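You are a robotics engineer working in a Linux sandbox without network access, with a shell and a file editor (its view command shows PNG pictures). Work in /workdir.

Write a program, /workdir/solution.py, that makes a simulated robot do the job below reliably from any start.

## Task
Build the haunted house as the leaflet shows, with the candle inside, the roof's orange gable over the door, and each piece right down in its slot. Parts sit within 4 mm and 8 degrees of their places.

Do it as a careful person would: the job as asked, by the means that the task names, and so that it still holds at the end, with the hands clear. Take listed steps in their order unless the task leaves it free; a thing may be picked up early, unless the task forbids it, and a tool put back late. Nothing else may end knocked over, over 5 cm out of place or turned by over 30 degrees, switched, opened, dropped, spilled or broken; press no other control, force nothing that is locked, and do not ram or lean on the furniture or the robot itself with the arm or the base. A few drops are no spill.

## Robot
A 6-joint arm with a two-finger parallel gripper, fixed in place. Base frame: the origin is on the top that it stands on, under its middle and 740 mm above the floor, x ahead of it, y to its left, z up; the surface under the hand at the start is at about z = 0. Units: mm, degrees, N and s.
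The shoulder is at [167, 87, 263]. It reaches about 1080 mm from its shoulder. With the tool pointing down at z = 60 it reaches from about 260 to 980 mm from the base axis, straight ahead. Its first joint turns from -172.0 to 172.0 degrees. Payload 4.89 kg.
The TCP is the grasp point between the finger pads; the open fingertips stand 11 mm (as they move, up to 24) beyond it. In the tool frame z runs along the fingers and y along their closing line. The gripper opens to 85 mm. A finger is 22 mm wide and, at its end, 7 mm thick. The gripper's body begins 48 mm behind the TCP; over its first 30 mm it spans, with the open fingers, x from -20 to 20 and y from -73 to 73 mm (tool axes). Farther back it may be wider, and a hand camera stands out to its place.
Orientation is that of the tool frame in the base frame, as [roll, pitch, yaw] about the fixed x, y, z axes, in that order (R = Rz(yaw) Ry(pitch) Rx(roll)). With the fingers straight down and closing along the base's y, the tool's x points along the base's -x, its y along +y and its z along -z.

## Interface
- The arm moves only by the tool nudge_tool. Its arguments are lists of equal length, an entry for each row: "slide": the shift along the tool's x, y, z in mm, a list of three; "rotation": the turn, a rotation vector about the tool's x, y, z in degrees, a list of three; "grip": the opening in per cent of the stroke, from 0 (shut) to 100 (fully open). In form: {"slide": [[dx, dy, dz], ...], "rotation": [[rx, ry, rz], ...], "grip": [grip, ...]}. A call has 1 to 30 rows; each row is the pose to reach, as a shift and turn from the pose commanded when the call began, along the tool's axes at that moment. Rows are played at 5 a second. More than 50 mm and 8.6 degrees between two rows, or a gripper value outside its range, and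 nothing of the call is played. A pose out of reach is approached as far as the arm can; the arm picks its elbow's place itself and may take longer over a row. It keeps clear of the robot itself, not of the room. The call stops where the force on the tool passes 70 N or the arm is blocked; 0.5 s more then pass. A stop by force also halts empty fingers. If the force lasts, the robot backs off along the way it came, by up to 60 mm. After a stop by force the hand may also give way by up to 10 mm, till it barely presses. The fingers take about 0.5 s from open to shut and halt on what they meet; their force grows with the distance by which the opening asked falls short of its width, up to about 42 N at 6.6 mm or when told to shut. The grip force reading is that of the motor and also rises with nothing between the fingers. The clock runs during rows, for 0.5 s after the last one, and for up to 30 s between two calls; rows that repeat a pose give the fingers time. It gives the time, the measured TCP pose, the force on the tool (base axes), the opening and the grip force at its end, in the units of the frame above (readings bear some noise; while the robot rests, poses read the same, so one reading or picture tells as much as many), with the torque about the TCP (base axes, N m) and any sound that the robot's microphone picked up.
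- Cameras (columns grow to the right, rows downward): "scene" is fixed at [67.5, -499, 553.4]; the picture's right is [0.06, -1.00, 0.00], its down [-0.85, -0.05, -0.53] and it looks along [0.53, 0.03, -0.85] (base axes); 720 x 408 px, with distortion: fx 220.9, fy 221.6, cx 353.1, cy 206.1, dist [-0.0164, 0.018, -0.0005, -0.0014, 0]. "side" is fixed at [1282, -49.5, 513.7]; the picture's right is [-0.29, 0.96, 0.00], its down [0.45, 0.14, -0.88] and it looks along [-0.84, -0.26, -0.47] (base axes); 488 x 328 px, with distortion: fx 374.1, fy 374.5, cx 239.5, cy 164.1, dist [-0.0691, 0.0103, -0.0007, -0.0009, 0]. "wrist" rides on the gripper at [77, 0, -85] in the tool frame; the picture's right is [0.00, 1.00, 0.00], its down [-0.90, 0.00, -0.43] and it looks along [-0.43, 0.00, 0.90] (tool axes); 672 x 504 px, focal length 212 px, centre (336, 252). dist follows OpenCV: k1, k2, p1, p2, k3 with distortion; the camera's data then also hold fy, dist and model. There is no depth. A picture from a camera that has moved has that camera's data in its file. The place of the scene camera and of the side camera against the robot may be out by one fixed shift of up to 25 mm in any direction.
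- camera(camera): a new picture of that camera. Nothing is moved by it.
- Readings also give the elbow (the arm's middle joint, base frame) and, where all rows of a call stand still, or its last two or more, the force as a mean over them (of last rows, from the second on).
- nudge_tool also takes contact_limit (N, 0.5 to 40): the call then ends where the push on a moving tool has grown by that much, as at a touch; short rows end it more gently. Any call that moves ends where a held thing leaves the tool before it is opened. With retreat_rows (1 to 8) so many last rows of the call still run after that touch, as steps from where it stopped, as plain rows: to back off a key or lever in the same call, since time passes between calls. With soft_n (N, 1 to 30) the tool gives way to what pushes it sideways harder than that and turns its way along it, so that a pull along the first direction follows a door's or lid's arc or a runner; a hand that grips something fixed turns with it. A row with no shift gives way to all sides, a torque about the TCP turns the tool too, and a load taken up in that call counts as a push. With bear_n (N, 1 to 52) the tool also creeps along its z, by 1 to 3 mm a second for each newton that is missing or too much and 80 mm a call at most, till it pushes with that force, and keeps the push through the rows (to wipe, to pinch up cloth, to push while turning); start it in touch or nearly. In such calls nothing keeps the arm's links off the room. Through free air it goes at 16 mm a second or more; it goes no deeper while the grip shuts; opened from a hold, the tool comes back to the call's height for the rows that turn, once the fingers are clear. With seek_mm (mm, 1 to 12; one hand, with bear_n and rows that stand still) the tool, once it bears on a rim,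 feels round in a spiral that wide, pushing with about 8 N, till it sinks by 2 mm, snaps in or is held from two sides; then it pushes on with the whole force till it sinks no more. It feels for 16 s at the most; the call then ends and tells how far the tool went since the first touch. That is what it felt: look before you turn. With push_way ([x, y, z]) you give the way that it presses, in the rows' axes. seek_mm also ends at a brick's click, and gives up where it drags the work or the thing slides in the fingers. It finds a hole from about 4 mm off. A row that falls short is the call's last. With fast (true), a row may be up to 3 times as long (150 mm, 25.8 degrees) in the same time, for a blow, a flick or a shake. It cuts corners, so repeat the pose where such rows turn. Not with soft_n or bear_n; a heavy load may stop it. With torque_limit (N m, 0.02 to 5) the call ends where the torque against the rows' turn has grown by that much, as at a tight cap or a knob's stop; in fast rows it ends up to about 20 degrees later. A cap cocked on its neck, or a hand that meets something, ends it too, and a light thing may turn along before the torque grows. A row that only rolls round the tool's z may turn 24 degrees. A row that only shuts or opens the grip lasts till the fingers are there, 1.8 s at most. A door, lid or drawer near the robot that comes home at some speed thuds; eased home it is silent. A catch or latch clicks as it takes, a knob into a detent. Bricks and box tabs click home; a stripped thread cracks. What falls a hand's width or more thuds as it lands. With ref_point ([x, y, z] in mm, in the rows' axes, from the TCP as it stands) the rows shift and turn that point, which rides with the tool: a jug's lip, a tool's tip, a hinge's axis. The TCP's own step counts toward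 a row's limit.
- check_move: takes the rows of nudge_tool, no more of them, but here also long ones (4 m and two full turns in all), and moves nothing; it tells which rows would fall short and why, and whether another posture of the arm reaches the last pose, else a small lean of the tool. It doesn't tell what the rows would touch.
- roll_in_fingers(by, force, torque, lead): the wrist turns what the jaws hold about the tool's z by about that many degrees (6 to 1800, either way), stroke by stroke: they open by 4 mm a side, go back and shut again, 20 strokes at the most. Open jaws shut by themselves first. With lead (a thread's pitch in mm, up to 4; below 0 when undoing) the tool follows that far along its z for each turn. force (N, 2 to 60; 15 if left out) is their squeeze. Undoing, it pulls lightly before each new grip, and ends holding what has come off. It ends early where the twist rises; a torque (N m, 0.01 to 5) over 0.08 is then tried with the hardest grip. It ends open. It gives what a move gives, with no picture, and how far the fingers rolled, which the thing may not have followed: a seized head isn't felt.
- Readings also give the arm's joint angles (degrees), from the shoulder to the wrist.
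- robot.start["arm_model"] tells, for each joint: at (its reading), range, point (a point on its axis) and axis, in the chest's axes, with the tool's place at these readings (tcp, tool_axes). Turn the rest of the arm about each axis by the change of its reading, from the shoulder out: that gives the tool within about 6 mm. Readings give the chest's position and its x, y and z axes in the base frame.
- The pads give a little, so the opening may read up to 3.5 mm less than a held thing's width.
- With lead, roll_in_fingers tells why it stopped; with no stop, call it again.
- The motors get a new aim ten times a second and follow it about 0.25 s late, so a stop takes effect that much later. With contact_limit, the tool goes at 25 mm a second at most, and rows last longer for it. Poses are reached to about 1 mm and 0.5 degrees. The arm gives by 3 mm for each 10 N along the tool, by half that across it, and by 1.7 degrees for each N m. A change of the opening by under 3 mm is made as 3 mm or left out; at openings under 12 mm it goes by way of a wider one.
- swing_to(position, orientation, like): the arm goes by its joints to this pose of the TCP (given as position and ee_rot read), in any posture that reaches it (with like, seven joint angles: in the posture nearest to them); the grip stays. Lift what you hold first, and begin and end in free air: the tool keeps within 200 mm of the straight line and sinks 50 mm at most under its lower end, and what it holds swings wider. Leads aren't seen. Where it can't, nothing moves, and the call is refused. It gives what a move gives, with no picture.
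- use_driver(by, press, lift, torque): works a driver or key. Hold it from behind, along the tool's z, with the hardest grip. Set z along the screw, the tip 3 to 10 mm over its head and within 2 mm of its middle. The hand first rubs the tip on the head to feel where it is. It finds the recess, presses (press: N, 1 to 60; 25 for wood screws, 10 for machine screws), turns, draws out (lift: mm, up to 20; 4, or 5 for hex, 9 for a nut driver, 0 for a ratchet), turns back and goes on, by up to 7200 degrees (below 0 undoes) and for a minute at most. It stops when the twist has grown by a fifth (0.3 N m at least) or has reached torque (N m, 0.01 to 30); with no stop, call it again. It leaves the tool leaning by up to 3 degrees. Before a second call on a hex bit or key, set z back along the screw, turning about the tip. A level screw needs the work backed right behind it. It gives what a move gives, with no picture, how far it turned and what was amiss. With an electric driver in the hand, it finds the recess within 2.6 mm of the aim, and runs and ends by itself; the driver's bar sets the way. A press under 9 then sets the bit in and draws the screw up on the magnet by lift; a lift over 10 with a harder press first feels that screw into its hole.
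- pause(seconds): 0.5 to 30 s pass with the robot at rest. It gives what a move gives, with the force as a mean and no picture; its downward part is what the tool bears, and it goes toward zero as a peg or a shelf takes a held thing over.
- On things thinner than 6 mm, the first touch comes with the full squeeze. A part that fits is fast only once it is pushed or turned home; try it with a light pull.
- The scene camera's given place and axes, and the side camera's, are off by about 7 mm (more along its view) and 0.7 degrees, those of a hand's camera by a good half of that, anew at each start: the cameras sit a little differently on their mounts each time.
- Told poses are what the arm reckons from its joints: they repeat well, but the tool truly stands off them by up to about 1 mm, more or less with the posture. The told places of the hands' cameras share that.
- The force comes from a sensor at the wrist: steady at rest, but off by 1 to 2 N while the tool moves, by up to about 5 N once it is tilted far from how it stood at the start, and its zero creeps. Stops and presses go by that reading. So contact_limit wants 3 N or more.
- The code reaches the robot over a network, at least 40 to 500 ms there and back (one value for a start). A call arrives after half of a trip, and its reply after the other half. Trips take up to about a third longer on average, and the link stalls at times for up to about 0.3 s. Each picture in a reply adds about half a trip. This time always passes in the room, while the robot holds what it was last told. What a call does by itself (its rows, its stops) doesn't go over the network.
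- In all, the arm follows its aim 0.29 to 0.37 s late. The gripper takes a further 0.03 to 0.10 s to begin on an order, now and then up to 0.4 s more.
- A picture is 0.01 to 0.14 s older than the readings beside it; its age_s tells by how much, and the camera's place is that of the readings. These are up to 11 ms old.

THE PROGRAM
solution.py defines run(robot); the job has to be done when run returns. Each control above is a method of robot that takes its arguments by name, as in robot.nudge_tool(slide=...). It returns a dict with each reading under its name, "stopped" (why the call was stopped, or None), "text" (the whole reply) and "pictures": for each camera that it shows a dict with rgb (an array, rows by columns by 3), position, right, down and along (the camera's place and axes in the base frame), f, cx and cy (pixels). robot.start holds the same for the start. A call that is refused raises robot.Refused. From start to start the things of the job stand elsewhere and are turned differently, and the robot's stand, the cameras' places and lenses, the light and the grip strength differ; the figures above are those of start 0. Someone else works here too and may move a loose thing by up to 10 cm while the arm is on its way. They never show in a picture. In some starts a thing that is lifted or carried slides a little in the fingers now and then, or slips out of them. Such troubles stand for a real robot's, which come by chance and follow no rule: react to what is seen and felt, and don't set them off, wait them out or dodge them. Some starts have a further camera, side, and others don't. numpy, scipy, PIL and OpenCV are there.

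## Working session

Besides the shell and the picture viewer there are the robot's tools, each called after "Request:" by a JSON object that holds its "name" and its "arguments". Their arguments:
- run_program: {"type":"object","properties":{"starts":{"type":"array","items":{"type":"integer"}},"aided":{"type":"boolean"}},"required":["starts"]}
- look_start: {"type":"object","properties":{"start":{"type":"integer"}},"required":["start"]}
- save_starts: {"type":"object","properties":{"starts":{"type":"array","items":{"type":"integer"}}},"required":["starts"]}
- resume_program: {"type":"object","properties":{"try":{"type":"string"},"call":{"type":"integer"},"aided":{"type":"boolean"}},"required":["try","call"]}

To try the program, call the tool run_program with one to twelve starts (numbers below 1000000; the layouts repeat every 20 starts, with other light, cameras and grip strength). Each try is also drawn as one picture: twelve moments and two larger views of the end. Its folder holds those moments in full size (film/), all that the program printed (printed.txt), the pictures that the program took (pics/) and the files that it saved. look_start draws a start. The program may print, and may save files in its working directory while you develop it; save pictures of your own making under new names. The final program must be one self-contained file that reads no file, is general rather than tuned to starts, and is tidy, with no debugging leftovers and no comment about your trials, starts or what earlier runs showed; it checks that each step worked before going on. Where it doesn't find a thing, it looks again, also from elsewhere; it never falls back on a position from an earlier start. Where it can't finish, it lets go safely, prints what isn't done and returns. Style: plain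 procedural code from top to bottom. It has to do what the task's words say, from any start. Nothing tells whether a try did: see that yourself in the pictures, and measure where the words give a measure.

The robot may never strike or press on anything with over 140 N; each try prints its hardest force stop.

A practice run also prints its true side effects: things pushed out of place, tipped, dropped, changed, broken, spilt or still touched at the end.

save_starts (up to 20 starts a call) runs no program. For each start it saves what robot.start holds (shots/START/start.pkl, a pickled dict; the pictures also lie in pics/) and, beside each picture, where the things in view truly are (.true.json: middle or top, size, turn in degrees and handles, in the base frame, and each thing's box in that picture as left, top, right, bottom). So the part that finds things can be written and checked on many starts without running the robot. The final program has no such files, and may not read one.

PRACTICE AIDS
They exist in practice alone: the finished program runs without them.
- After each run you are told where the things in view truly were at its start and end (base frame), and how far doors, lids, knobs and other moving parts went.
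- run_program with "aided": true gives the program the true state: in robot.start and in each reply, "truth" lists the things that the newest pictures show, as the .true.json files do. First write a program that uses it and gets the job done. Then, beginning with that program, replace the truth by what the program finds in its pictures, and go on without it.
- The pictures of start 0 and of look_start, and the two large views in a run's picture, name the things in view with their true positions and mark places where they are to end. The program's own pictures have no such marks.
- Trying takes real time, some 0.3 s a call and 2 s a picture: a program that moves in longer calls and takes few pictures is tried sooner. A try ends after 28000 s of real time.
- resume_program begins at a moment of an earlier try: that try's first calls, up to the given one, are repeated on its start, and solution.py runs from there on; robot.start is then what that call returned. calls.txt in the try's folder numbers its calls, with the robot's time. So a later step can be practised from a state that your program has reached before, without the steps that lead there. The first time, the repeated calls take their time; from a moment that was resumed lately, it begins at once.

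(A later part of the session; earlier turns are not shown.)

```bash
cd /workdir; cat src/d_motion.py src/e_find.py
```

```text
# ---------------------------------------------------------------- moving

class Setback(Exception):
    """A step did not work; it may be tried again after a new look."""


class NoWay(Setback):
    """The arm cannot get to where it was meant to go."""


class Stuck(Setback):
    """A piece cannot be seen or taken as things stand."""


def tool_pose(reply):
    pose = shift(*reply["position"])
    pose[:3, :3] = Rotation.from_euler("xyz", reply["ee_rot"], degrees=True).as_matrix()
    return pose


def camera_pose(picture):
    pose = shift(*picture["position"])
    axes = np.column_stack([picture[key] for key in ("right", "down", "along")])
    pose[:3, :3] = Rotation.from_matrix(axes).as_matrix()
    return pose


def measure_arm(start):
    """The lengths of the arm's links."""
    model = start["arm_model"]
    points, axes = np.array(model["point"]), np.array(model["axis"])
    planar = points - np.outer(points @ axes[1], axes[1])
    wrist = points[5] + (points[6] - points[5]) @ axes[5] * axes[5]
    return SimpleNamespace(shoulder=points[0] + start["chest position"], offset=(wrist - points[0]) @ axes[1],
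                           upper=norm(planar[3] - planar[1]), fore=norm(planar[4] - planar[3]),
                           link=norm(wrist - points[5]), hand=norm(wrist - model["tcp"]))


def posture(cell, pose):
    """With the tool at this pose: the first and last joint's angles, the arm's stretch and its wrist joints."""
    arm = cell.arm
    wrist = pose[:3, 3] - arm.hand * pose[:3, 2]
    x, y, _ = wrist - arm.shoulder
    first = np.arctan2(y, x) - np.arcsin(min(1, arm.offset / np.hypot(x, y)))
    across = np.array([-np.sin(first), np.cos(first), 0])
    last = np.arctan2(across @ pose[:3, 0], across @ pose[:3, 1])
    knuckle = wrist - arm.link * (pose[:3, 1] * np.sin(last) - pose[:3, 0] * np.cos(last))
    joints = np.array([wrist, knuckle, knuckle - arm.offset * across])
    return SimpleNamespace(first=np.degrees(first), last=np.degrees(last), across=across, joints=joints,
                           stretch=norm(joints[2] - arm.shoulder) / (arm.upper + arm.fore))


def within_range(cell, pose):
    """A quick test of whether the arm can have the tool at this pose."""
    if slant(pose) < 108:
        return False
    joints = posture(cell, pose)
    return abs(joints.last) < 165 and 0.148 < joints.stretch < 0.99


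def arm_room(cell, pose):
    """The gap round the wrist joints and the forearm."""
    arm, joints = cell.arm, posture(cell, pose)
    way = joints.joints[2] - arm.shoulder
    bend = np.arccos(np.clip((arm.upper ** 2 + way @ way - arm.fore ** 2) / (2 * arm.upper * norm(way)), -1, 1))
    elbow = arm.shoulder + moved(turn(*-np.degrees(bend) * joints.across), way) * arm.upper / norm(way)
    chain = [*joints.joints, elbow]
    points = np.vstack([np.linspace(start, end, 8) for start, end in zip(chain, chain[1:])])
    return min(points[:, 2].min(), *(distance_to(item, points).min() for item in surroundings(cell)), 1000) - 62


def unwound(cell, pose):
    """A pose as position, lean and yaw, the yaw counted on so that the last joint stays in its range."""
    axis = np.cross([0, 0, -1], pose[:3, 2])
    lean = axis / max(norm(axis), 1e-9) * (180 - slant(pose))
    yaw = heading(turn(*-lean) @ pose)
    joints = posture(cell, pose)
    return np.array([*pose[:3, 3], *lean, yaw + 360 * round((180 + joints.first - joints.last - yaw) / 360)])


def path(cell, stops, step=45.0, swing=8.0, start=None):
    """Poses that lead through the stops in short steps."""
    poses, here = [], unwound(cell, cell.tool if start is None else start)
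    for stop in stops:
        way = unwound(cell, stop) - here
        count = int(max(1, np.ceil(norm(way[:3]) / step), np.ceil((norm(way[3:6]) + abs(way[6])) / swing)))
        for point in here + np.outer(np.arange(1, count + 1) / count, way):
            poses.append(shift(*point[:3]) @ turn(*point[3:6]) @ turn(z=point[6]) @ FLIP)
        here = here + way
    return poses


def as_rows(cell, poses):
    """The rows for these poses; turns are counted on past half a circle."""
    steps, turns = [inv(cell.tool) @ pose for pose in poses], [np.zeros(3)]
    for step in steps:
        short = rotation_vector(step)
        long = short * (1 - 360 / max(norm(short), 1e-9))
        turns.append(long if norm(short) > 10 and norm(long - turns[-1]) < norm(short - turns[-1]) else short)
    return dict(slide=[step[:3, 3].tolist() for step in steps], rotation=np.array(turns[1:]).tolist(),
                grip=[cell.opening / 85 * 100] * len(steps))


def reachable(cell, stops):
    """Asks the robot whether the arm can go through these poses."""
    poses = next(rows for size in (1, 2, 4) if len(rows := path(cell, stops, 120 * size, 35 * size)) <= 30)
    try:
        text = cell.robot.check_move(**as_rows(cell, poses))  #dev
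        if "would fall short" in text: log("     short:", stops[-1][:3, 3].round(), str(text["would fall short"])[:200].replace("\n", " "))  #dev
        return "would fall short" not in text  #dev
        return "would fall short" not in cell.robot.check_move(**as_rows(cell, poses))
    except cell.robot.Refused:
        return False


def lose(cell, piece, pose):
    """Notes that a piece, with any that it bears, has gone from this pose; likeliest it has fallen straight down."""
    for rider in cell.pieces:
        if rider.on is not None and rider.on[0] is piece:
            lose(cell, rider, rider.pose)
    piece.pose, piece.on, piece.done, piece.likely = None, None, False, pose
    while clearance(placed(piece, piece.likely), surroundings(cell), 3) > 2.5:
        piece.likely = shift(z=-3) @ piece.likely


def play(cell, poses, touch=None):
    """Moves through the poses; with `touch` only until the tool pushes that hard. Tells if it got there."""
    options = {} if touch is None else {"contact_limit": touch}
    for first in range(0, len(poses), 30):
        rows = poses[first:first + 30]
        reply = cell.robot.nudge_tool(**as_rows(cell, rows), **options)
        cell.measured, cell.width, cell.push = tool_pose(reply), reply["gripper_width"], reply["wrist_force"][2]
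        cell.troubled |= "thud" in reply["text"]
        cell.reply = reply  #dev
        miss = inv(rows[-1]) @ cell.measured
        # The arm rests a little off its aim, so the aim is only drawn part of the way to the reading.
        share = 0.4 if norm(miss[:3, 3]) < 1.2 and not reply["stopped"] else 1.0
        cell.tool = rows[-1] @ shift(*share * miss[:3, 3]) @ turn(*share * rotation_vector(miss))
        if reply["stopped"] and (touch is None or "70" in reply["stopped"]): log("   stopped", brief(reply), reply["stopped"])  #dev
        if "heard" in reply["text"]: log("   SOUND", [l for l in reply["text"].split("\n") if "heard" in l])  #dev
        if norm(miss[:3, 3]) > 5 and not reply["stopped"]: log("   MISS", show(miss), reply["text"][:300].replace("\n", " "))  #dev
        if cell.held is not None and cell.width < cell.opening + 2:
            piece, cell.held = cell.held, None
            lose(cell, piece, cell.measured @ cell.hold)
            raise Setback(f"the {piece.name} slipped out of the fingers")
        if reply["stopped"] or norm(miss[:3, 3]) > 5:
            return False
    return True


def go(cell, stops, step=45.0):
    """Moves through the stops; if something is in the way, steps back from it."""
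    poses = [cell.tool, *path(cell, stops, step)]
    if not play(cell, poses[1:] + poses[-1:]):
        reached = np.argmin([norm(pose[:3, 3] - cell.tool[:3, 3]) for pose in poses])
        play(cell, path(cell, [poses[max(reached - 1, 0)]], 10))
        raise Setback("the arm was stopped on its way")


def set_fingers(cell, opening):
    cell.opening = min(opening, 85)
    play(cell, [cell.tool])


def at_height(pose, height):
    return shift(z=height - pose[2, 3]) @ pose


def surroundings(cell, *left_out):
    return [item for item in cell.things
            if item.pose is not None and all(item is not other for other in (*left_out, cell.held))]


def room(cell, pose, opening, enough=30.0):
    """The gap that the arm, with what it holds, would have at this pose."""
    movers = [placed(hand(round(opening)), pose)]
    if cell.held is not None:
        movers.append(placed(cell.held, pose @ cell.hold))
    others = surroundings(cell) + [placed(piece, piece.likely) for piece in cell.pieces if piece.likely is not None]
    return min(arm_room(cell, pose) + 10, *(clearance(mover, others, enough) for mover in movers))


def route(cell, goal, opening):
    """The lowest way up, across and down to the goal that clears everything; None if there is none."""
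    lowest = max(cell.tool[2, 3], goal[2, 3])
    for margin, rising in ((22, True), (22, False), (8, True), (8, False)):
        refusals = 0
        for height in np.arange(lowest, max(lowest, 340) + 1, 15):
            stops = [at_height(cell.tool, height) if rising else cell.tool, at_height(goal, height), goal]
            across = path(cell, stops[1:2], 35, 15, stops[0])
            if refusals < 3 and all(room(cell, pose, opening, margin) >= margin for pose in stops[:1] + across[::-1]):
                if reachable(cell, stops):
                    return stops
                refusals += 1
    return None


def travel(cell, goal, opening=None):
    """Goes to the goal, by way of the middle of the table if the direct way is barred."""
    opening = cell.width if opening is None else min(opening, 85)
    stops = route(cell, goal, max(opening, cell.width))
    if stops is None:
        detour = route(cell, cell.rest, cell.width)
        if detour is not None:
            go(cell, detour)
            stops = route(cell, goal, max(opening, cell.width))
    if stops is None:
        raise NoWay("there is no clear way for the arm")
    if cell.held is None and abs(opening - cell.opening) > 1:
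        go(cell, stops[:1])
        cell.opening = opening
    go(cell, stops)


# ---------------------------------------------------------------- finding things

def take_view(cell):
    picture = cell.robot.camera(camera="wrist")
    cell.truth = picture.get("truth", [])  #dev
    logview(cell, picture)  #dev
    picture = picture["pictures"]["wrist"]
    gripper = placed(jaws(round(cell.width)), camera_pose(picture) @ inv(cell.camera))
    return make_view(picture, cell.mount, cell.tint, gripper)


def viewpoint(cell, target, azimuth, slope, distance):
    """The tool pose from which the camera looks down at the target, past the fingers."""
    aim = shift(*target) @ turn(z=azimuth) @ turn(y=slope) @ shift(z=distance)
    return aim @ FLIP @ turn(y=18) @ shift(*-cell.camera[:3, 3])


def look_from(cell, candidates, count):
    """Takes pictures from the first few candidates that are free, within reach and well apart."""
    views, used = [], []
    for azimuth, pose in candidates:
        if len(views) == count:
            break
        if any(abs((azimuth - other + 180) % 360 - 180) < 55 for other in used):
            continue
        if not within_range(cell, pose) or room(cell, pose, 85) < 30:
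            continue
        if not reachable(cell, [at_height(pose, max(pose[2, 3], cell.tool[2, 3])), pose]):
            continue
        with suppress(NoWay):
            travel(cell, pose, 85)
            views.append(take_view(cell))
            used.append(azimuth)
    if not views:
        raise NoWay("there is no place to look from")
    return views


def look_over(cell, target, count=2, distance=330):
    """Pictures of a stretch of the table."""
    front = heading(cell.plinth.pose) - 90
    return look_from(cell, [(front + side, viewpoint(cell, target, front + side, 25, distance + extra))
                            for extra in (0, 70, 140) for side in (0, 75, -75, 135, -135, 180)], count)


def look_at(cell, item, pose, count=2):
    """Close pictures of a thing, from the sides that show most of it against a clear background."""
    target, others, rated = moved(pose, item.middle), surroundings(cell, item), []
    blank = SimpleNamespace(focal=1.0, centre=np.full(2, 100.0), size=np.full(2, 200))
    for side, slope, distance in product(range(0, 360, 30), (40, 22), (235, 310)):
        azimuth = heading(cell.board.pose) + side
        tool = viewpoint(cell, target, azimuth, slope, distance)
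        blank.pose, blank.focal = tool @ cell.camera, 40.0
        eye, points = blank.pose[:3, 3], moved(pose, seen_edges(item, pose, blank, others)[0])
        seen = len(points) - 0.8 * hidden(lookalikes(item, others), 2 * points - eye, eye).sum()
        facing = abs((eye - target) @ pose[:3, 1]) / distance
        effort = abs(unwound(cell, tool)[6] - unwound(cell, cell.tool)[6])
        rated.append((seen * (0.5 + facing) / distance / (1 + effort / 400), azimuth, tool))
    rated.sort(key=lambda entry: -entry[0])
    return look_from(cell, [entry[1:] for entry in rated], count)


def find_plinth(cell):
    """Finds the plinth from above, and on it measures how the camera sits on the hand."""
    plinth = cell.plinth
    go(cell, [at_height(cell.tool, max(cell.tool[2, 3], 340))])
    for x, y in ((540, -130), (520, 200), (420, -400), (720, -100), (350, 400)):
        pose = shift(x, y, 340) @ turn(z=180) @ FLIP @ turn(y=10)
        if not reachable(cell, [pose]):
            continue
        travel(cell, pose, 85)
        views = [take_view(cell)]
        found = search(plinth, (x, y), 560, views, [], tumbled=False)
        log("plinth search", [round(float(f), 2) for f, _ in found[:3]])  #dev
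        if not found or found[0][0] < 0.3:
            continue
        plinth.pose = cell.board.pose = cell.leaflet.pose = found[0][1]
        follow(cell)
        cell.rest = plinth.pose @ shift(0, -30, 300) @ turn(z=-90) @ FLIP
        for aside, side, slope, distance in ((40, 90, 30, 310), (60, 0, 5, 230), (0, 0, 42, 290), (-60, 0, 15, 250),
                                             (-30, -90, 32, 330)):
            target, azimuth = moved(plinth.pose, np.array([aside, 0, PLINTH_TOP])), heading(plinth.pose) - 90 + side
            views += look_from(cell, [(azimuth, viewpoint(cell, target, azimuth + veer, slope, distance + extra))
                                      for extra in (0, 50) for veer in (0, -25, 25, -50, 50)], 1)
        cell.mount, fit = calibrate(plinth, views)
        log("calib", len(views), cell.mount[:3, 3].round(1), rotation_vector(cell.mount).round(2), round(fit, 2), versus(cell, plinth))  #dev
        if fit > 0.6:
            cell.tint, cell.off_centre = colour_cast(plinth, views), off_centre(views)
            log("tint", cell.tint, "off centre %.2f" % cell.off_centre)  #dev
            for view in views:
                view.rgb /= cell.tint
            return views
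        for item in (plinth, cell.board, cell.leaflet, *cell.pieces):
            item.pose = None
        cell.mount = np.eye(4)
    raise Setback("the plinth was not found")


def find_board(cell, views):
    """Measures the board by its rim and its holders; the plinth stands in its middle."""
    board = cell.board
    board.pose = cell.plinth.pose
    for target in ((-290, -60, 20), (250, 40, 20)):
        views = views + look_over(cell, moved(board.pose, np.array(target)))
    board.pose, fit = refine(board, board.pose, views, surroundings(cell, board), SLIDING, (10, 6, 3, 2, 1.5))
    log("board", round(fit, 2), show(inv(cell.plinth.pose) @ board.pose))  #dev
    if fit < 0.4:
        raise Setback("the board was not found")
    cell.leaflet.pose = board.pose
    follow(cell)
    return views


def follow(cell):
    """Pieces that sit in a holder or a seat go where its bearer has been seen to go."""
    for piece in cell.pieces:
        if piece.on is not None and piece.on[0].pose is not None:
            piece.pose = piece.on[0].pose @ piece.on[1]


def update(cell, item, views):
    """Measures a bearer anew where the pictures show enough of it; tells whether they do."""
    others = surroundings(cell, item) + ([placed(cell.held, cell.measured @ cell.hold)] if cell.held else [])
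    if edges_in_view(item, views, others) < 80:
        return True
    pose, fit = max((refine(item, item.pose, views, others, SLIDING, reaches)
                     for reaches in ((2, 1.5, 1.5), (9, 5, 3, 2, 1.5))), key=lambda result: result[1])
    log("   update", item.name, round(fit, 2), show(inv(item.pose) @ pose), versus(cell, placed(item, pose)))  #dev
    if fit > 0.5:
        item.pose = pose
        follow(cell)
    return fit > 0.5


def gable_to_front(cell, pose):
    """Looks at an end of the roof; returns its pose, turned round if need be so that its front is orange."""
    target = moved(pose, np.array([0, 0, 58.0]))
    ways = [heading(pose) + end + veer for veer in (0, 25, -25, 45, -45) for end in (-90, 90)]
    ways.sort(key=lambda way: abs((way - heading(cell.board.pose) + 270) % 360 - 180) > 100)
    view, = look_from(cell, [(way, viewpoint(cell, target, way, slope, 270)) for slope in (45, 33) for way in ways], 1)
    side = np.sign((view.pose[:3, 3] - target) @ pose[:3, 1])
    points = moved(pose, np.array([[x, 58 * side, z] for x in (-6, 0, 6) for z in (56, 61)]))
    red, green, blue = np.median(sample(view.rgb, project(view, points)[None])[0], axis=0) + 5
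    log("   gable", side, red, green, blue)  #dev
    orange = red > 1.45 * green and red > 2 * blue
    return pose if orange == (side < 0) else pose @ turn(z=180)


def slots_for(cell, piece):
    """A piece's seat and its holders, each as a bearer and a pose on it, in every way round that fits."""
    slots = [(piece.base, piece.seat)] + [(cell.board, holder) for holder in piece.holders]
    return [(bearer, slot @ twin) for bearer, slot in slots if bearer.pose is not None for twin in piece.alike]


def slot_at(cell, piece, pose):
    """The seat or holder that a piece at this pose is right down in, if any; a flat one may lean a little."""
    for bearer, slot in slots_for(cell, piece):
        distance, angle = apart(piece, pose, bearer.pose @ slot)
        if piece.flat:
            distance = min(distance, norm((pose - bearer.pose @ slot)[:3, 3]) + 0.7)
        if distance < 3.2 and (slant(pose) if piece.name == "candle" else angle) < 6.5:
            return bearer, slot
    return None


def confirm(cell, piece, pose):
    """Looks closely at where a piece should be; keeps its pose and returns True if it is there."""
    piece.pose = pose
    views = look_at(cell, piece, pose)
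    if piece.base.pose is not None and distance_to(piece.base, pose[None, :3, 3])[0] < 30:
        update(cell, piece.base, views)
    others = surroundings(cell, piece)
    pose, fit = refine(piece, piece.pose, views, others, ROCKING)
    if fit < 0.45 or piece.on is None:
        trust = 0.1 if fit > 0.28 and piece.on is not None and slot_at(cell, piece, pose) else 0.01
        for _, other_pose in search(piece, moved(pose, piece.middle), 110, views, others)[:1]:
            pose, fit = max((pose, fit + trust), refine(piece, other_pose, views, others, ROCKING), key=lambda pair: pair[1])
    paint, slot = painted_share(piece, pose, views, others), slot_at(cell, piece, pose)
    log("  confirm", piece.name, "fit %.2f paint %.2f" % (fit, paint), slot[0].name if slot else "loose", show(inv(piece.pose) @ pose), versus(cell, placed(piece, pose)))  #dev
    if fit < 0.36 or (slot is None and (fit < 0.42 or paint < 0.04 or fit + paint < 0.57)):
        return False
    if apart(piece, pose, piece.pose)[0] > 30:
        piece.on = None
        return confirm(cell, piece, pose)
    sunk = -clearance(placed(piece, pose), [cell.board, cell.plinth], 5)
    if slot is None and 1 < sunk < 4:
        log("  sunk %.1f" % sunk)  #dev
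        pose = refine(piece, shift(z=sunk - 0.5) @ pose, views, others, SLIDING)[0]
    if piece.name == "roof":
        pose = gable_to_front(cell, pose)
        slot = slot_at(cell, piece, pose)
    piece.pose, piece.on, piece.likely = pose, slot, None
    for rider in cell.pieces:
        if rider.on is not None and rider.on[0] is piece and agreement(rider, pose @ rider.on[1], views, [piece]) < 0.25:
            lose(cell, rider, rider.pose)
    follow(cell)
    if slot is not None:
        piece.pose = slot[0].pose @ slot[1]
        if slot[0] is cell.board:
            piece.pose = refine(piece, piece.pose, views, others, NUDGED)[0]
    return True


def look_for(cell, piece, place):
    """Searches a stretch of the table for a piece; tells whether it was found."""
    views, others = look_over(cell, place, 3), surroundings(cell)
    found = search(piece, place, 260, views, others)
    slots = [bearer.pose @ slot for bearer, slot in slots_for(cell, piece)
             if clearance(placed(piece, bearer.pose @ slot), surroundings(cell, cell.board, cell.plinth, bearer), 3) > -2]
    hunches = [refine(piece, slot, views, others, NUDGED)[::-1] for slot in slots]
    slots = [slot for slot in slots[::len(piece.alike)] if slant(slot) < 5 and norm(slot[:2, 3] - place[:2]) < 200]
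    if piece.flat and slots:
        hunches += search_along(piece, slots, views, others)[:1]
    if piece.likely is not None:
        hunches.append(refine(piece, piece.likely, views, others, ROCKING, (8, 5, 3, 2, 1.5))[::-1])
    for fit, pose in hunches:
        if fit > max(found[0][0] if found else 0, 0.45) and painted_share(piece, pose, views, others) > 0.3:
            found.insert(0, (fit, pose))
    log("  search", piece.name, cell.count, place.round(), [round(float(f), 2) for f, _ in found[:4]])  #dev
    return bool(found) and found[0][0] > 0.3 and confirm(cell, piece, found[0][1])


def hunt(cell, piece, stretches=None):
    """Searches so many stretches of the table for a piece, beginning where it is likeliest."""
    places = np.array([[-290, 60], [270, 60], [0, -110], [-290, -140], [0, 120], [200, -140], [-480, 40], [-100, -300]])
    if piece.likely is not None:
        near = np.clip(moved(inv(cell.board.pose) @ piece.likely, piece.middle)[:2], places.min(axis=0), (400, 150))
        places = [near, *places[np.argsort(norm(places - near, axis=1))]]
    for x, y in places[:stretches]:
        with suppress(NoWay):
            if look_for(cell, piece, moved(cell.board.pose, np.array([x, y, 0.0]))):
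                return True
        piece.pose = piece.on = None
    return False


def find(cell, piece):
    """Makes sure where a piece is: where it was, else near there, else anywhere on the table."""
    if (last := piece.pose) is not None:
        with suppress(NoWay):
            if confirm(cell, piece, last):
                return
        lose(cell, piece, last)
    if not hunt(cell, piece):
        raise Stuck(f"the {piece.name} was not found")


def survey(cell, views):
    """A first guess at the loose pieces, so that the hand keeps clear of them."""
    for piece in cell.pieces:
        if piece.on is None:
            found = search(piece, cell.board.pose[:2, 3], 560, views[-6:], surroundings(cell), tumbled=False)
            log("survey", piece.name, [round(float(f), 2) for f, _ in found[:4]], versus(cell, placed(piece, found[0][1])) if found else "")  #dev
            if found and found[0][0] > 0.3:
                piece.pose = found[0][1]


def inspect(cell):
    """Looks over the house; pieces that are not seen where they were seated count as not done."""
    views = look_over(cell, moved(cell.plinth.pose, np.array([0, 0, 70.0])), 3)
    if not update(cell, cell.plinth, views):
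        found = search(cell.plinth, cell.plinth.pose[:2, 3], 260, views, [], tumbled=False)
        if found and found[0][0] > 0.4:
            cell.plinth.pose = found[0][1]
            follow(cell)
        elif agreement(cell.plinth, cell.plinth.pose, views, surroundings(cell, cell.plinth)) < 0.2:
            raise Setback("the plinth is no longer seen on the board")
    for piece in cell.pieces:
        others = surroundings(cell, piece)
        if piece.done and edges_in_view(piece, views, others) > 0.45 * len(piece.edges):
            pose, fit = refine(piece, piece.pose, views, others, NUDGED)
            piece.done = fit > 0.36 and slot_at(cell, piece, pose) is not None
            log("  inspect", piece.name, "%.2f" % fit, "share %.2f" % (edges_in_view(piece, views, others) / len(piece.edges)), piece.done, versus(cell, piece))  #dev
```

```bash
cd /workdir; cat src/f_build.py
```

```text
# ---------------------------------------------------------------- planning a move

SPREAD = 13         # how much wider than a piece the fingers open
STANDOFF = 75       # how far along its axis the hand comes in and draws back
UP = np.array([0, 0, 16.0])


def free_spot(cell, piece):
    """The place on the table in front of the board that is farthest from other things and from the arm's foot."""
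    def space(spot):
        point, others = spot[None, :3, 3] + [0, 0, 20], surroundings(cell, piece, cell.board, cell.plinth)
        return min(150, norm((point[0] - cell.arm.shoulder)[:2]) - 150, *(distance_to(item, point)[0] for item in others))

    return max((cell.board.pose @ shift(x, -230) for x in (-20, -120, -220, 60)), key=space)


def places_for(cell, piece):
    """Where a piece can be set down: in its seat, in an empty holder, or on the table."""
    others, places = surroundings(cell, piece, cell.board), []
    for bearer, slot in slots_for(cell, piece):
        pose = bearer.pose @ slot
        if bearer is piece.base:
            places.append(SimpleNamespace(on=(bearer, slot), pose=pose, cost=20 * piece.flat * len(places)))
        elif all(clearance(placed(piece, shift(z=z) @ pose), others, 4) >= 4 for z in (0, 40)):
            places.append(SimpleNamespace(on=(bearer, slot), pose=pose, cost=150))
    spot = free_spot(cell, piece)
    return places + [SimpleNamespace(on=None, pose=spot @ turn(z=z) @ rest,
                                     cost=380 if piece.flat and abs(rest[2, 1]) < 0.5 else 220)
                     for z in range(0, 360, 45) for rest in piece.rests]


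def awkwardness(cell, pose, grip):
    """A cost for leaning the hand, for a sloping jaw line and for winding the wrist."""
    tool = pose @ grip.pose
    if not within_range(cell, tool):
        return np.inf
    lean = 180 - slant(tool)
    return grip.cost / 2 + lean + lean ** 2 / 80 + 60 * abs(tool[2, 1]) + 0.15 * abs(posture(cell, tool).last)


def lifting(way, step):
    """Shifts along a way out, and from its end straight up."""
    return [shift(*way * share) for share in (0.3, 0.6)] + [shift(z=rise) @ shift(*way) for rise in range(0, 180, step)]


def ways_out(cell, piece):
    """The moves after which a piece can be lifted: straight up or, from under something, to a side."""
    others = surroundings(cell, piece)
    slotted = piece.on is not None or gap_between(piece, [cell.board, cell.plinth], 5) < -4
    sideways = [moved(turn(z=side) @ turn(y=slope), np.array([0, 0, length]))
                for length in (20, 45, 80) for slope in (45, 78) for side in range(0, 360, 45)]
    for margin in (6, 2.5):
        needs = [gap_between(piece, [item], margin) - 1.5 for item in others]

        def free(way):
            return all(gap_between(placed(piece, move @ piece.pose), [item], margin) > need
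                       for move in lifting(way, 12) for item, need in zip(others, needs))

        if slotted or free(UP):
            return [UP]
        if ways := list(islice(filter(free, sideways), 5)):
            return ways
    raise Stuck(f"the {piece.name} is caught under something")


def lifting_room(cell, piece, tool, width, way):
    """The least gap round the shut hand as it takes a piece out this way."""
    others = surroundings(cell, piece)
    return min(clearance(placed(hand(round(width)), move @ tool), others, 8) for move in [np.eye(4), *lifting(way, 30)[1:]])


def grip_room(cell, piece, pose, grip):
    """The least gap round the hand as it comes in, shuts on a piece at this pose, and lifts it."""
    tool, others = shift(z=grip.sink) @ pose @ grip.pose, surroundings(cell, piece)
    wide, picking = hand(round(min(grip.width + SPREAD, 85))), pose is piece.pose
    if grip.sink and picking and abs(pose[2, 1]) < 0.5:
        return 0.0
    least = arm_room(cell, tool) / 2
    for back, rise in ((0, 0), (10, 0), (25, 0), (45, 0), (STANDOFF, 0), (STANDOFF, 40), (STANDOFF, 80)):
        if least > 0:
            least = min(least, clearance(placed(wide, shift(z=rise) @ tool @ shift(z=-back)), others, 8))
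    for back in (0, 15, 35):
        if least > 0:
            body = placed(wide, grip.pose @ shift(z=-back))
            least = min(least, gap_between(body, [placed(piece, np.eye(4))], 8) + 2)
    if least > 0:
        least = min(least, max(lifting_room(cell, piece, tool, grip.width, way) for way in (piece.ways if picking else [UP])))
    return least


def tightness(cell, piece, pose, grip):
    """A cost for a tight fit round the hand; infinite if it has no room."""
    gap = grip_room(cell, piece, pose, grip)
    return np.inf if gap < 1.2 else 15 * max(5.5 - gap, 0) ** 2


def remoteness(cell, piece, pose, grip):
    """No cost if the arm can bring the hand to this grip and away again, else an infinite one."""
    tool = pose @ grip.pose
    back = tool @ shift(z=-STANDOFF)
    stops = [at_height(back, max(250, back[2, 3])), back, shift(z=-4) @ tool, shift(z=60) @ tool]
    return 0 if reachable(cell, stops) or reachable(cell, [cell.rest, *stops]) else np.inf


def cheapest_moves(costs, places, goals):
    """The cheapest chain of (place, grip, next place) from the last place to one of the first `goals`."""
    value = np.array([0 if i < goals else np.inf for i in range(len(places))])
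    extra = np.array([place.cost for place in places])
    for _ in range(4):
        onward = costs + (value + extra)[:, None]
        value = np.minimum(value, (costs + onward.min(axis=0)).min(axis=1))
    onward, here, moves = costs + (value + extra)[:, None], len(places) - 1, []
    while here >= goals and np.isfinite(value[here]):
        grip = (costs[here] + onward.min(axis=0)).argmin()
        moves.append((here, grip, onward[:, grip].argmin()))
        here = moves[-1][2]
    return moves


def next_move(cell, piece):
    """The grip to take, and where to set the piece down, on the best way to its seat; None for anywhere."""
    places = places_for(cell, piece) + [SimpleNamespace(on=piece.on, pose=piece.pose, cost=1000)]
    costs = np.array([[awkwardness(cell, place.pose, grip) for grip in piece.grips] for place in places])
    costs[np.ix_([place.on is not None for place in places], [not grip.exact for grip in piece.grips])] = np.inf
    bites = np.array([[*(grip.pose @ shift(z=fingertip(grip.width)))[:3, 3], grip.width] for grip in piece.grips])
    for tried in piece.tried:
        costs[-1] += 30 * (norm(bites - bites[tried], axis=1) < 12)
        costs[-1, tried] += 50
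    piece.ways, tested = ways_out(cell, piece), set()
    while True:
        moves = cheapest_moves(costs, places, len(piece.alike)) or [(len(places) - 1, costs[-1].argmin(), None)]
        _, grip, target = moves[0]
        if costs[-1, grip] == np.inf:
            raise Stuck(f"no grip reaches the {piece.name}")
        # The slow tests are only made for the best plan so far, which may then give way to another.
        untested = [(test, place, way) for test in (tightness, remoteness) for start, way, end in moves
                    for place in (start, end) if place is not None and (test, place, way) not in tested]
        if not untested:
            log("  plan", piece.name, "tested", len(tested), sum(t[0] is remoteness for t in tested), [(int(a), int(g), int(b), "seat" if b < len(piece.alike) else "holder" if places[b].on else "table", "w%d" % piece.grips[g].width, "lean %.0f %.0f" % tuple(180 - slant(places[i].pose @ piece.grips[g].pose) for i in (a, b)), "room %.1f %.1f" % tuple(grip_room(cell, piece, places[i].pose, piece.grips[g]) for i in (a, b))) if b is not None else ("LAY", int(g), "w%d" % piece.grips[g].width) for a, g, b in moves])  #dev
            return grip, None if target is None else places[target]
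        test, place, way = untested[0]
        tested.add(untested[0])
        costs[place, way] += test(cell, piece, places[place].pose, piece.grips[way])


# ---------------------------------------------------------------- handling the pieces

def from_the_tool(view):
    """The same view in the tool's frame."""
    return SimpleNamespace(**{**vars(view), "pose": inv(view.gripper.pose) @ view.pose,
                              "gripper": placed(view.gripper, np.eye(4))})


def slide_in_fingers(view, points, normals, down):
    """The shift and turn between the pads that bring these edges onto the picture; downward is likeliest."""
    shifts = np.array([[x, 0.0, z] for x in range(-30, 31) for z in range(-10, 41)])
    fall = np.maximum(shifts @ down, 0)
    doubt = 0.003 * fall + 0.015 * norm(shifts - np.outer(fall, down), axis=1)
    # Edges along and across the picture count alike, however few there are of one kind.
    crosswise = abs(normals[:, 1]) > 0.7
    weights = 0.5 / np.where(crosswise, crosswise.sum(), (~crosswise).sum())
    maps, layers, results = edge_maps(view), direction_layers(*normals.T), []
    for angle in range(-30, 31, 2):
        local = moved(inv(view.pose), moved(turn(y=angle), points) + shifts[:, None])
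        scores = maps[(layers, *nearest_pixels(view, *local.transpose(2, 0, 1)))] @ weights
        scores = scores - doubt - 0.008 * abs(angle)
        results.append((scores.max(), shift(*shifts[scores.argmax()]) @ turn(y=angle)))
    return max(results, key=lambda result: result[0])[1]


def measure_hold(cell, view):
    """Sees whether the held piece has slid in the fingers; a sheet held by its faces shows too little for that."""
    hold, seen, points, normals = cell.as_gripped
    if len(points) > 5 and cell.width > THICK + 3:
        slid = slide_in_fingers(view, points, normals, -cell.tool[2, :3]) @ seen
        slid, fit = refine(cell.held, slid, [view], [], BETWEEN_PADS, (2, 1.5, 1.5))
        log("  slide", show(slid @ inv(seen)), len(points), "%.2f %.2f" % (fit, agreement(cell.held, cell.hold @ inv(hold) @ seen, [view], [])))  #dev
        if fit > agreement(cell.held, cell.hold @ inv(hold) @ seen, [view], []) + 0.14:
            cell.hold = slid @ inv(seen) @ hold


def pick_up(cell, piece, grip):
    tool = piece.pose @ grip.pose
    way = max(piece.ways, key=lambda way: lifting_room(cell, piece, shift(z=grip.sink) @ tool, grip.width, way))
    travel(cell, tool @ shift(z=-STANDOFF), grip.width + SPREAD)
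    unloaded = cell.push
    if piece.on is None:
        pose, fit = refine(piece, piece.pose, [take_view(cell)], surroundings(cell, piece), NUDGED)
        log("  hover", piece.name, round(fit, 2), show(inv(piece.pose) @ pose))  #dev
        if fit < 0.3 or apart(piece, pose, piece.pose)[0] > 3:
            raise Setback(f"the {piece.name} is no longer where it was")
    if not play(cell, path(cell, [tool], 5), touch=6) and norm((inv(tool) @ cell.measured)[:3, 3]) > 2:
        log("  met", brief(cell.reply), "off", show(inv(tool) @ cell.measured))  #dev
        raise Setback(f"the fingers met something near the {piece.name}")
    set_fingers(cell, grip.width - 12 if grip.width > 25 else 0)
    log("  shut", brief(cell.reply), "off", show(inv(tool) @ cell.measured))  #dev
    if not -3 < cell.width - grip.width < (2.5 if grip.width == THICK else 6):
        raise Setback(f"the fingers did not get the {piece.name}")
    miss = inv(cell.measured) @ tool
    hold = shift(miss[0, 3], cell.off_centre, miss[2, 3]) @ turn(y=rotation_vector(miss)[1]) @ inv(grip.pose)
    view = from_the_tool(take_view(cell))
    seen, fit = refine(piece, hold, [view], [], BETWEEN_PADS, (2, 1.5, 1.5))
    if not piece.flat and fit < 0.3:
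        raise Setback(f"the {piece.name} is not in the fingers as it should be")
    cell.held, cell.hold, piece.on = piece, hold, None
    cell.as_gripped = (hold, seen, *edges_as_seen(piece, hold, view)[1:])
    log("  gripped", inhand(cell), "fit %.2f" % fit)  #dev
    fake_slide(cell, piece)  #dev
    if way is not UP: log('  way out', way.round())  #dev
    tool = cell.tool
    go(cell, [shift(*way) @ tool], 5)
    log("  load %s %.1f" % (piece.name, unloaded - cell.push))  #dev
    if unloaded - cell.push > 2.5:
        go(cell, [tool], 5)
        cell.held = None
        raise Setback(f"something hangs on the {piece.name}")


def lower(cell, tool, push):
    """Goes down by feel to a little below this pose; returns how far above it the tool has stayed."""
    play(cell, path(cell, [shift(z=-5 - push / 3) @ tool], 2), touch=push)
    log("  gap %.1f" % (cell.measured[2, 3] - tool[2, 3]), show(inv(tool) @ cell.measured), brief(cell.reply))  #dev
    return cell.measured[2, 3] - tool[2, 3]


def feel_hold(cell, piece):
    """Touches the held piece down on the bare board, to feel how far it has slid down in the fingers."""
    spots = moved(cell.board.pose, np.array(list(product(range(-400, 401, 40), range(-110, 151, 40), [BOARD_TOP]))))
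    for spot in spots[np.argsort(norm(spots - cell.tool[:3, 3], axis=1))]:
        tool = shift(*spot) @ grounded(piece, cell.tool @ cell.hold) @ inv(cell.hold)
        if room(cell, shift(z=20) @ tool, cell.width) >= 19 and reachable(cell, [shift(z=150) @ tool, tool]):
            travel(cell, shift(z=45) @ tool)
            cell.hold = inv(tool) @ shift(z=-lower(cell, tool, 4)) @ tool @ cell.hold
            take_view(cell); log("  felt", inhand(cell))  #dev
            return go(cell, [shift(z=45) @ cell.tool], 10)


def touch_down(cell, tool, push):
    """Lifts the held piece a little, moves it over this pose and lowers it by feel."""
    height = cell.tool[2, 3] + 5
    go(cell, [at_height(cell.tool, height), at_height(tool, height)], 10)
    return lower(cell, tool, push)


def find_slot(cell, pose, radius, count):
    """Tries the held piece lightly on a ring round this pose, then presses it in where it has sunk deepest."""
    offsets = [moved(turn(z=heading(pose) + 360 * i / count), np.array([radius, 0, 0])) for i in range(count)]
    tools, gaps = [shift(*offset) @ pose @ inv(cell.hold) for offset in offsets], []
    for tool in tools:
        gaps.append(touch_down(cell, tool, 5))
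        if gaps[-1] < 1.5:
            return True
    return touch_down(cell, tools[np.argmin(gaps)], 14) < 4


def let_go(cell, piece, on):
    piece.pose, piece.on, cell.held = cell.measured @ cell.hold, on, None
    follow(cell)
    set_fingers(cell, cell.width + SPREAD)
    go(cell, [cell.tool @ shift(z=-STANDOFF)], 15)


def put_down(cell, piece, place):
    """Carries the held piece to a place, lowers it by feel, and lets go once it is right down."""
    rise = next(z for z in range(25, 400, 5)
                if clearance(placed(piece, shift(z=z) @ place.pose), surroundings(cell), 12) >= 12) + 15
    inject(cell, piece, shift(z=rise) @ place.pose @ inv(cell.hold))  #dev
    for rings in ([(0, 1)], [(0, 1), (1.3, 4)], [(2, 8), (3.4, 8)]):
        if len(rings) > 1:
            feel_hold(cell, piece)
        travel(cell, shift(z=rise) @ place.pose @ inv(cell.hold))
        view = take_view(cell)
        log("  over seat", inhand(cell))  #dev
        measure_hold(cell, from_the_tool(view))
        log("  measured", inhand(cell))  #dev
        if place.on is not None:
            if not update(cell, place.on[0], [view]) and place.on[0] is not cell.board:
                raise Setback(f"the {place.on[0].name} is not where it was")
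            place.pose = place.on[0].pose @ place.on[1]
            if any(find_slot(cell, place.pose, *ring) for ring in rings):
                return let_go(cell, piece, place.on)
        elif lower(cell, place.pose @ inv(cell.hold), 4) < 8:
            return let_go(cell, piece, None)
        go(cell, [shift(z=rise) @ place.pose @ inv(cell.hold)], 10)
    raise Setback(f"the {piece.name} would not go down into its place")


def lay_down(cell, piece):
    """Sets the held piece down on the free table, as near to a steady stance as the grip allows."""
    spot, body, ways = free_spot(cell, piece), hand(round(min(cell.width + SPREAD, 85))), []
    downs = np.array([rest[2, :3] for rest in piece.rests[:2 if piece.flat else None]])
    for yaw, lean, side in product(range(0, 360, 30), range(0, 61, 10), range(0, 360, 30)):
        attitude = turn(z=yaw + side) @ turn(y=lean) @ turn(z=-side) @ FLIP @ cell.hold
        tool = spot @ grounded(piece, attitude) @ inv(cell.hold)
        fall = max(-moved(tool, body.corners)[:, 2].min(), 0)
        tilt = np.degrees(np.arccos(np.clip((downs @ attitude[2, :3]).max(), -1, 1)))
        if within_range(cell, tool):
            ways.append((tilt + 2 * fall + 0.05 * abs(posture(cell, tool).last), shift(z=fall) @ tool))
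    for _, tool in sorted(ways, key=lambda way: way[0]):
        stops = [shift(z=200) @ tool, tool, tool @ shift(z=-STANDOFF)]
        if room(cell, shift(z=40) @ tool, cell.width + SPREAD) > 25 and reachable(cell, stops):
            travel(cell, shift(z=40) @ tool)
            lower(cell, shift(z=-20) @ tool, 4)
            return let_go(cell, piece, None)
    raise Setback(f"there is no place to set the {piece.name} down")


def set_aside(cell, piece):
    """Sets the held piece down in a holder or on the table."""
    grip = SimpleNamespace(width=cell.width, pose=inv(cell.hold), cost=0, sink=4)
    places = [place for place in places_for(cell, piece) if place.on is None or place.on[0] is cell.board]
    places.sort(key=lambda place: place.cost + awkwardness(cell, place.pose, grip))
    for place in places:
        if within_range(cell, place.pose @ grip.pose) and all(test(cell, piece, place.pose, grip) < np.inf
                                                              for test in (tightness, remoteness)):
            try:
                return put_down(cell, piece, place)
            except Setback:
                if cell.held is None:
                    raise
                break
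    lay_down(cell, piece)


def recover(cell):
    """After a setback: sets down what is still held, opens the fingers and draws the hand back."""
    if cell.held is not None:
        return set_aside(cell, cell.held)
    set_fingers(cell, max(cell.width + SPREAD, cell.opening))
    if room(cell, cell.tool, cell.width) < 15:
        play(cell, path(cell, [cell.tool @ shift(z=-STANDOFF)], 15))


def work_on(cell, piece):
    """Finds a piece; unless it is seen in its seat, moves it there or a stage nearer."""
    find(cell, piece)
    piece.done = piece.on is not None and piece.on[0] is piece.base
    if not piece.done:
        grip, place = next_move(cell, piece)
        piece.tried.append(grip)
        pick_up(cell, piece, piece.grips[grip])
        if place is None:
            lay_down(cell, piece)
        else:
            put_down(cell, piece, place)


def take_stock(cell):
    """Frees the hand, looks for what has fallen, and then looks over the house."""
    recover(cell)
    for piece in cell.pieces:
        if piece.pose is None and piece.likely is not None:
            hunt(cell, piece, 1)
    inspect(cell)
    cell.troubled = False


def next_piece(cell):
    """The first piece that can go on now; one that has failed again and again waits till the others are away."""
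    ready = [piece for piece in cell.pieces if not piece.done and all(earlier.done for earlier in piece.after)]
    return min(ready, key=lambda piece: piece.tries // 10, default=None)


def build(cell):
    """Works through the leaflet, taking stock after every setback or thud, and at the end."""
    inspected, setbacks = False, 0
    while setbacks < 25:
        piece = next_piece(cell)
        try:
            if cell.troubled or (piece is None and not inspected):
                take_stock(cell)
                inspected = True
            elif piece is None or piece.tries >= 20:
                return
            else:
                log(piece.name.upper())  #dev
                inspected, piece.tries = False, piece.tries + 1
                work_on(cell, piece)
        except Setback as setback:
            print(f"Setback: {setback}.")
            log("SETBACK", setback)  #dev
            cell.troubled, setbacks = True, setbacks + 1
            setbacks -= "practice" in str(setback)  #dev
            if isinstance(setback, Stuck):
                piece.tries += 4


def withdraw(cell):
    """Ends with the hand empty and clear of the work."""
    try:
        recover(cell)
        travel(cell, cell.rest)
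    except Setback:
        if cell.held is not None:
            play(cell, path(cell, [at_height(cell.tool, 0)], 5), touch=4)
            cell.held = None
        set_fingers(cell, cell.width + SPREAD)
        play(cell, path(cell, [cell.tool @ shift(z=-STANDOFF)], 10), touch=10)


def run(robot):
    plinth = make_plinth()
    tool = tool_pose(robot.start)
    cell = SimpleNamespace(robot=robot, arm=measure_arm(robot.start), tool=tool, measured=tool, rest=tool,
                           opening=85, width=85, push=0, held=None, hold=None, as_gripped=None, mount=np.eye(4), tint=1, off_centre=0, troubled=False,
                           camera=inv(tool) @ camera_pose(robot.start["pictures"]["wrist"]),
                           plinth=plinth, board=make_board(), leaflet=make_leaflet(), pieces=make_pieces(plinth))
    cell.things = [make_stand(), cell.board, cell.leaflet, plinth, *cell.pieces]
    for piece in cell.pieces:
        piece.on = (cell.board, piece.holders[0]) if piece.flat else None
        piece.done, piece.tries, piece.tried, piece.likely = False, 0, [], None
    try:
        survey(cell, find_board(cell, find_plinth(cell)))
        build(cell)
    except Setback as setback:
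        print(f"Stopping, because {setback}.")
    withdraw(cell)
    take_view(cell); final(cell)  #dev
    left = [piece.name for piece in cell.pieces if not piece.done]
    print(f"Not done: {', '.join(left)}." if left else "The house is built.")
```

```bash
cd /workdir; cat src/z_dev.py; dev/sum.sh 035_start242 170 | awk '!s[$0]++' | head -70
```

```text
def log(*a):
    with open('log.txt', 'a') as f: f.write(' '.join(str(x) for x in a) + '\n')
def brief(r): return 'F=%s w=%.1f g=%.0f%s' % (r['wrist_force'], r['gripper_width'], r['grip_force'], ' STOP' if r['stopped'] else '')
def show(T): return '(%.1f %.1f %.1f | %.1f %.1f %.1f)' % (*T[:3, 3], *rotation_vector(T))
NAMES = {'plinth': 'house plinth', 'board': 'house board', 'candle': 'flameless candle', 'roof': 'house roof', 'bat': 'wooden bat', 'trunk': 'tree trunk', 'crown': 'tree crown', 'ghost': 'wooden ghost',
         'left wall': 'side wall', 'right wall': 'side wall', 'left fence': 'picket fence', 'right fence': 'picket fence'}
def centre_of(item, pose): return moved(pose, np.array([0, 0, 26.0]) if item.name == 'candle' else item.middle)
def true_of(cell, item, pose):
    T = [t for t in cell.truth if t['name'] == NAMES.get(item.name, item.name)]
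    return min(T, key=lambda t: norm(np.array(t['centre']) - centre_of(item, pose))) if T else None
def versus(cell, item):
    t = true_of(cell, item, item.pose)
    if t is None: return 'no truth'
    return 'err %s yaw %.1f tilt %.0f/%s' % ((centre_of(item, item.pose) - t['centre']).round(1), (heading(item.pose) - t['yaw'] + 180) % 360 - 180, slant(item.pose), t['tilt'])
def inhand(cell):
    p = cell.measured @ cell.hold; t = true_of(cell, cell.held, p)
    if t is None: return 'no truth'
    d = cell.measured[:3, :3].T @ (np.array(t['centre']) - centre_of(cell.held, p))
    return '%s d=%s tilt %.0f/%s w=%.1f' % ('SLID' if norm(d) > 2 or abs(t['tilt'] - slant(p)) > 2.5 else 'ok', d.round(1), slant(p), t['tilt'], cell.width)
SLIDES = []
def fake_slide(cell, piece):
    if piece.name not in SLIDES: return
    SLIDES.remove(piece.name); held, cell.held = cell.held, None; d = np.random.default_rng().uniform(5, 14)
    o = cell.opening; set_fingers(cell, cell.width + 13); go(cell, [shift(z=d) @ cell.tool], 5); set_fingers(cell, o); cell.held = held; log('  FAKE slide %.1f' % d)
def logview(cell, reply):
    import json
    cell.count = getattr(cell, 'count', 0) + 1
    with open('views.jsonl', 'a') as f:
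        f.write(json.dumps(dict(n=cell.count, width=cell.width, mount=cell.mount.tolist(), tint=(np.ones(3)*cell.tint).tolist(), tool=cell.measured.tolist(), held=cell.held.name if cell.held else None, hold=cell.hold.tolist() if cell.held else None,
                                poses={i.name: i.pose.tolist() for i in cell.things if i.pose is not None}, truth=cell.truth)) + '\n')
DROPS = []; LAYS = []; LATE = []
def inject(cell, piece, goal):
    if piece.name in LAYS:
        LAYS.remove(piece.name); lay_down(cell, piece)
        raise Setback(f'the {piece.name} was laid down (practice)')
    if piece.name not in DROPS: return
    DROPS.remove(piece.name); DROPS.append('-')
    stops = route(cell, goal, cell.width)
    if stops is None: return
    poses = path(cell, stops[:2]); k = len(poses) if piece.name in LATE else min(len(poses), np.random.default_rng().integers(3, 8))
    play(cell, poses[:k])
    cell.held = None; lose(cell, piece, cell.measured @ cell.hold)
    log('DROPPED', piece.name, 'from K', moved(inv(cell.plinth.pose) @ cell.measured @ cell.hold, piece.middle).round())
    set_fingers(cell, cell.width + 13)
    raise Setback(f'the {piece.name} slipped out of the fingers (practice)')
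def final(cell):
    for p in cell.pieces: log('FINAL', p.name, versus(cell, p) if p.pose is not None else None)
plinth search [0.47, 0.37, 0.27]
calib 6 [ 5.5 2.6 12. ] [-0.28 -0.48 0.05] 0.91 err [-0.2 0.3 0. ] yaw 0.0 tilt 0/0
tint [0.98057115 1.0003674 1.0149721 ] off centre 0.43
board 0.6 (-0.3 0.2 0.0 | 0.0 0.0 0.0)
survey candle [0.67, 0.31, 0.3, 0.32] err [-0.4 0.8 -0.2] yaw 146.0 tilt 1/0
survey roof [0.74, 0.27, 0.28, 0.3] err [-0.1 0.7 -0.3] yaw 0.2 tilt 0/0
survey chimney [0.66, 0.48, 0.44, 0.4] err [-0.1 0.9 -0.6] yaw 0.6 tilt 85/85
 confirm candle fit 0.84 paint 0.83 loose err [-0. 0.5 -0.8] yaw 137.8 tilt 1/0
 plan candle tested 4 2 [(12, 9, 2, 'seat', 'w36', 'lean 1 0', 'room 8.0 5.5')]
 hover candle 0.86 (0.0 -0.1 -0.0 | -0.0 0.0 -0.0)
 load candle 0.6
-0.3  confirm candle fit 0.80 paint 0.88 plinth err [-0.3 0.2 0.1] yaw 140.6 tilt 1/0
 confirm door wall fit 0.74 paint 0.74 board err [ 0.1 0.7 -0.4] yaw 0.3 tilt 0/0
 plan door wall tested 4 2 [(20, 0, 0, 'seat', 'w5', 'lean 0 0', 'room 8.0 8.0')]
 load door wall 1.1
-0.4  confirm door wall fit 0.76 paint 0.75 plinth err [ 0. 0.8 -0.8] yaw -0.0 tilt 0/0
 confirm window wall fit 0.75 paint 0.62 board err [-0.5 0.4 -0.6] yaw 0.1 tilt 0/0
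 plan window wall tested 4 2 [(22, 0, 0, 'seat', 'w5', 'lean 0 0', 'room 8.0 8.0')]
 load window wall -0.6
DROPPED window wall from K [-120. 80. 126.]
SETBACK the window wall slipped out of the fingers (practice)
 search window wall 29 [633. 89. 0.] [0.72, 0.72, 0.72, 0.7]
 confirm window wall fit 0.74 paint 0.61 loose err [ 0.2 0.3 -0.1] yaw 0.1 tilt 132/132
 confirm window wall fit 0.72 paint 0.60 loose err [ 0.1 0.1 -0.2] yaw -0.1 tilt 132/132
 plan window wall tested 68 1 [('LAY', 198, 'w5')]
 hover window wall 0.7 (-0.0 -0.3 -0.0 | -0.0 -0.0 -0.0)
 load window wall 1.3
18.5  confirm window wall fit 0.78 paint 0.74 loose err [-0.6 0.6 -0.8] yaw 0.1 tilt 89/90
 sunk 1.6
 plan window wall tested 10 2 [(22, 920, 0, 'seat', 'w77', 'lean 44 45', 'room 5.3 5.5')]
 hover window wall 0.8 (-0.2 0.0 -0.1 | -0.0 0.0 0.0)
 load window wall 0.3
0.1 SETBACK the window wall was not found
 stopped F=[0.7, 0.7, 1.2] w=85.2 g=0 STOP stopped in row 5: the arm was blocked (hand on something outside); the commanded pose is now the measured one
SETBACK there is no place to look from
 stopped F=[1.1, 0.3, 0.6] w=85.2 g=0 STOP stopped in row 2: the arm was blocked (hand on something outside); the commanded pose is now the measured one
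 stopped F=[0.9, 0.1, 0.3] w=85.2 g=0 STOP stopped in row 2: the arm was blocked (hand on something outside); the commanded pose is now the measured one
 stopped F=[0.8, 1.0, 0.6] w=85.2 g=0 STOP stopped in row 2: the arm was blocked (hand on something outside); the commanded pose is now the measured one
 stopped F=[0.7, 1.3, 0.6] w=85.2 g=0 STOP stopped in row 2: the arm was blocked (hand on something outside); the commanded pose is now the measured one
 stopped F=[0.6, 1.0, 0.9] w=85.2 g=0 STOP stopped in row 3: the arm was blocked (hand on something outside); the commanded pose is now the measured one
 stopped F=[1.5, 1.3, -0.2] w=85.2 g=0 STOP stopped in row 2: the arm was blocked (hand on something outside); the commanded pose is now the measured one
 stopped F=[1.4, 1.1, 0.7] w=85.2 g=0 STOP stopped in row 2: the arm was blocked (hand on something outside); the commanded pose is now the measured one
 stopped F=[0.7, 0.1, 0.8] w=85.2 g=0 STOP stopped in row 2: the arm was blocked (hand on something outside); the commanded pose is now the measured one
 stopped F=[0.0, 1.3, 1.1] w=85.2 g=0 STOP stopped in row 2: the arm was blocked (hand on something outside); the commanded pose is now the measured one
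 stopped F=[1.1, 0.9, 0.4] w=85.2 g=0 STOP stopped in row 2: the arm was blocked (hand on something outside); the commanded pose is now the measured one
 stopped F=[2.1, -0.2, 0.6] w=85.2 g=0 STOP stopped in row 2: the arm was blocked (hand on something outside); the commanded pose is now the measured one
 stopped F=[0.7, 0.4, 0.2] w=85.2 g=0 STOP stopped in row 2: the arm was blocked (hand on something outside); the commanded pose is now the measured one
 stopped F=[0.2, 0.6, 1.0] w=85.2 g=0 STOP stopped in row 2: the arm was blocked (hand on something outside); the commanded pose is now the measured one
 stopped F=[0.7, 1.0, 0.3] w=85.2 g=0 STOP stopped in row 2: the arm was blocked (hand on something outside); the commanded pose is now the measured one
 stopped F=[0.9, 0.7, 1.1] w=85.2 g=0 STOP stopped in row 2: the arm was blocked (hand on something outside); the commanded pose is now the measured one
 stopped F=[0.9, 0.3, 0.8] w=85.2 g=0 STOP stopped in row 2: the arm was blocked (forearm on something outside); the commanded pose is now the measured one
 stopped F=[1.3, -0.2, 1.1] w=85.2 g=0 STOP stopped in row 2: the arm was blocked (forearm on something outside); the commanded pose is now the measured one
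 stopped F=[1.3, 0.1, 1.1] w=85.2 g=0 STOP stopped in row 2: the arm was blocked (forearm on something outside); the commanded pose is now the measured one
 stopped F=[1.0, -0.1, 0.4] w=85.2 g=0 STOP stopped in row 2: the arm was blocked (forearm on something outside); the commanded pose is now the measured one
 stopped F=[1.5, 0.2, 0.6] w=85.2 g=0 STOP stopped in row 2: the arm was blocked (forearm on something outside); the commanded pose is now the measured one
 stopped F=[0.6, 0.9, 0.2] w=85.2 g=0 STOP stopped in row 3: the arm was blocked (forearm on something outside); the commanded pose is now the measured one
 stopped F=[0.0, 1.0, 0.8] w=85.2 g=0 STOP stopped in row 2: the arm was blocked (forearm on something outside); the commanded pose is now the measured one
 stopped F=[0.8, 0.3, 0.4] w=85.2 g=0 STOP stopped in row 2: the arm was blocked (forearm on something outside); the commanded pose is now the measured one
 stopped F=[1.2, 0.3, 0.4] w=85.2 g=0 STOP stopped in row 2: the arm was blocked (forearm on something outside); the commanded pose is now the measured one
```

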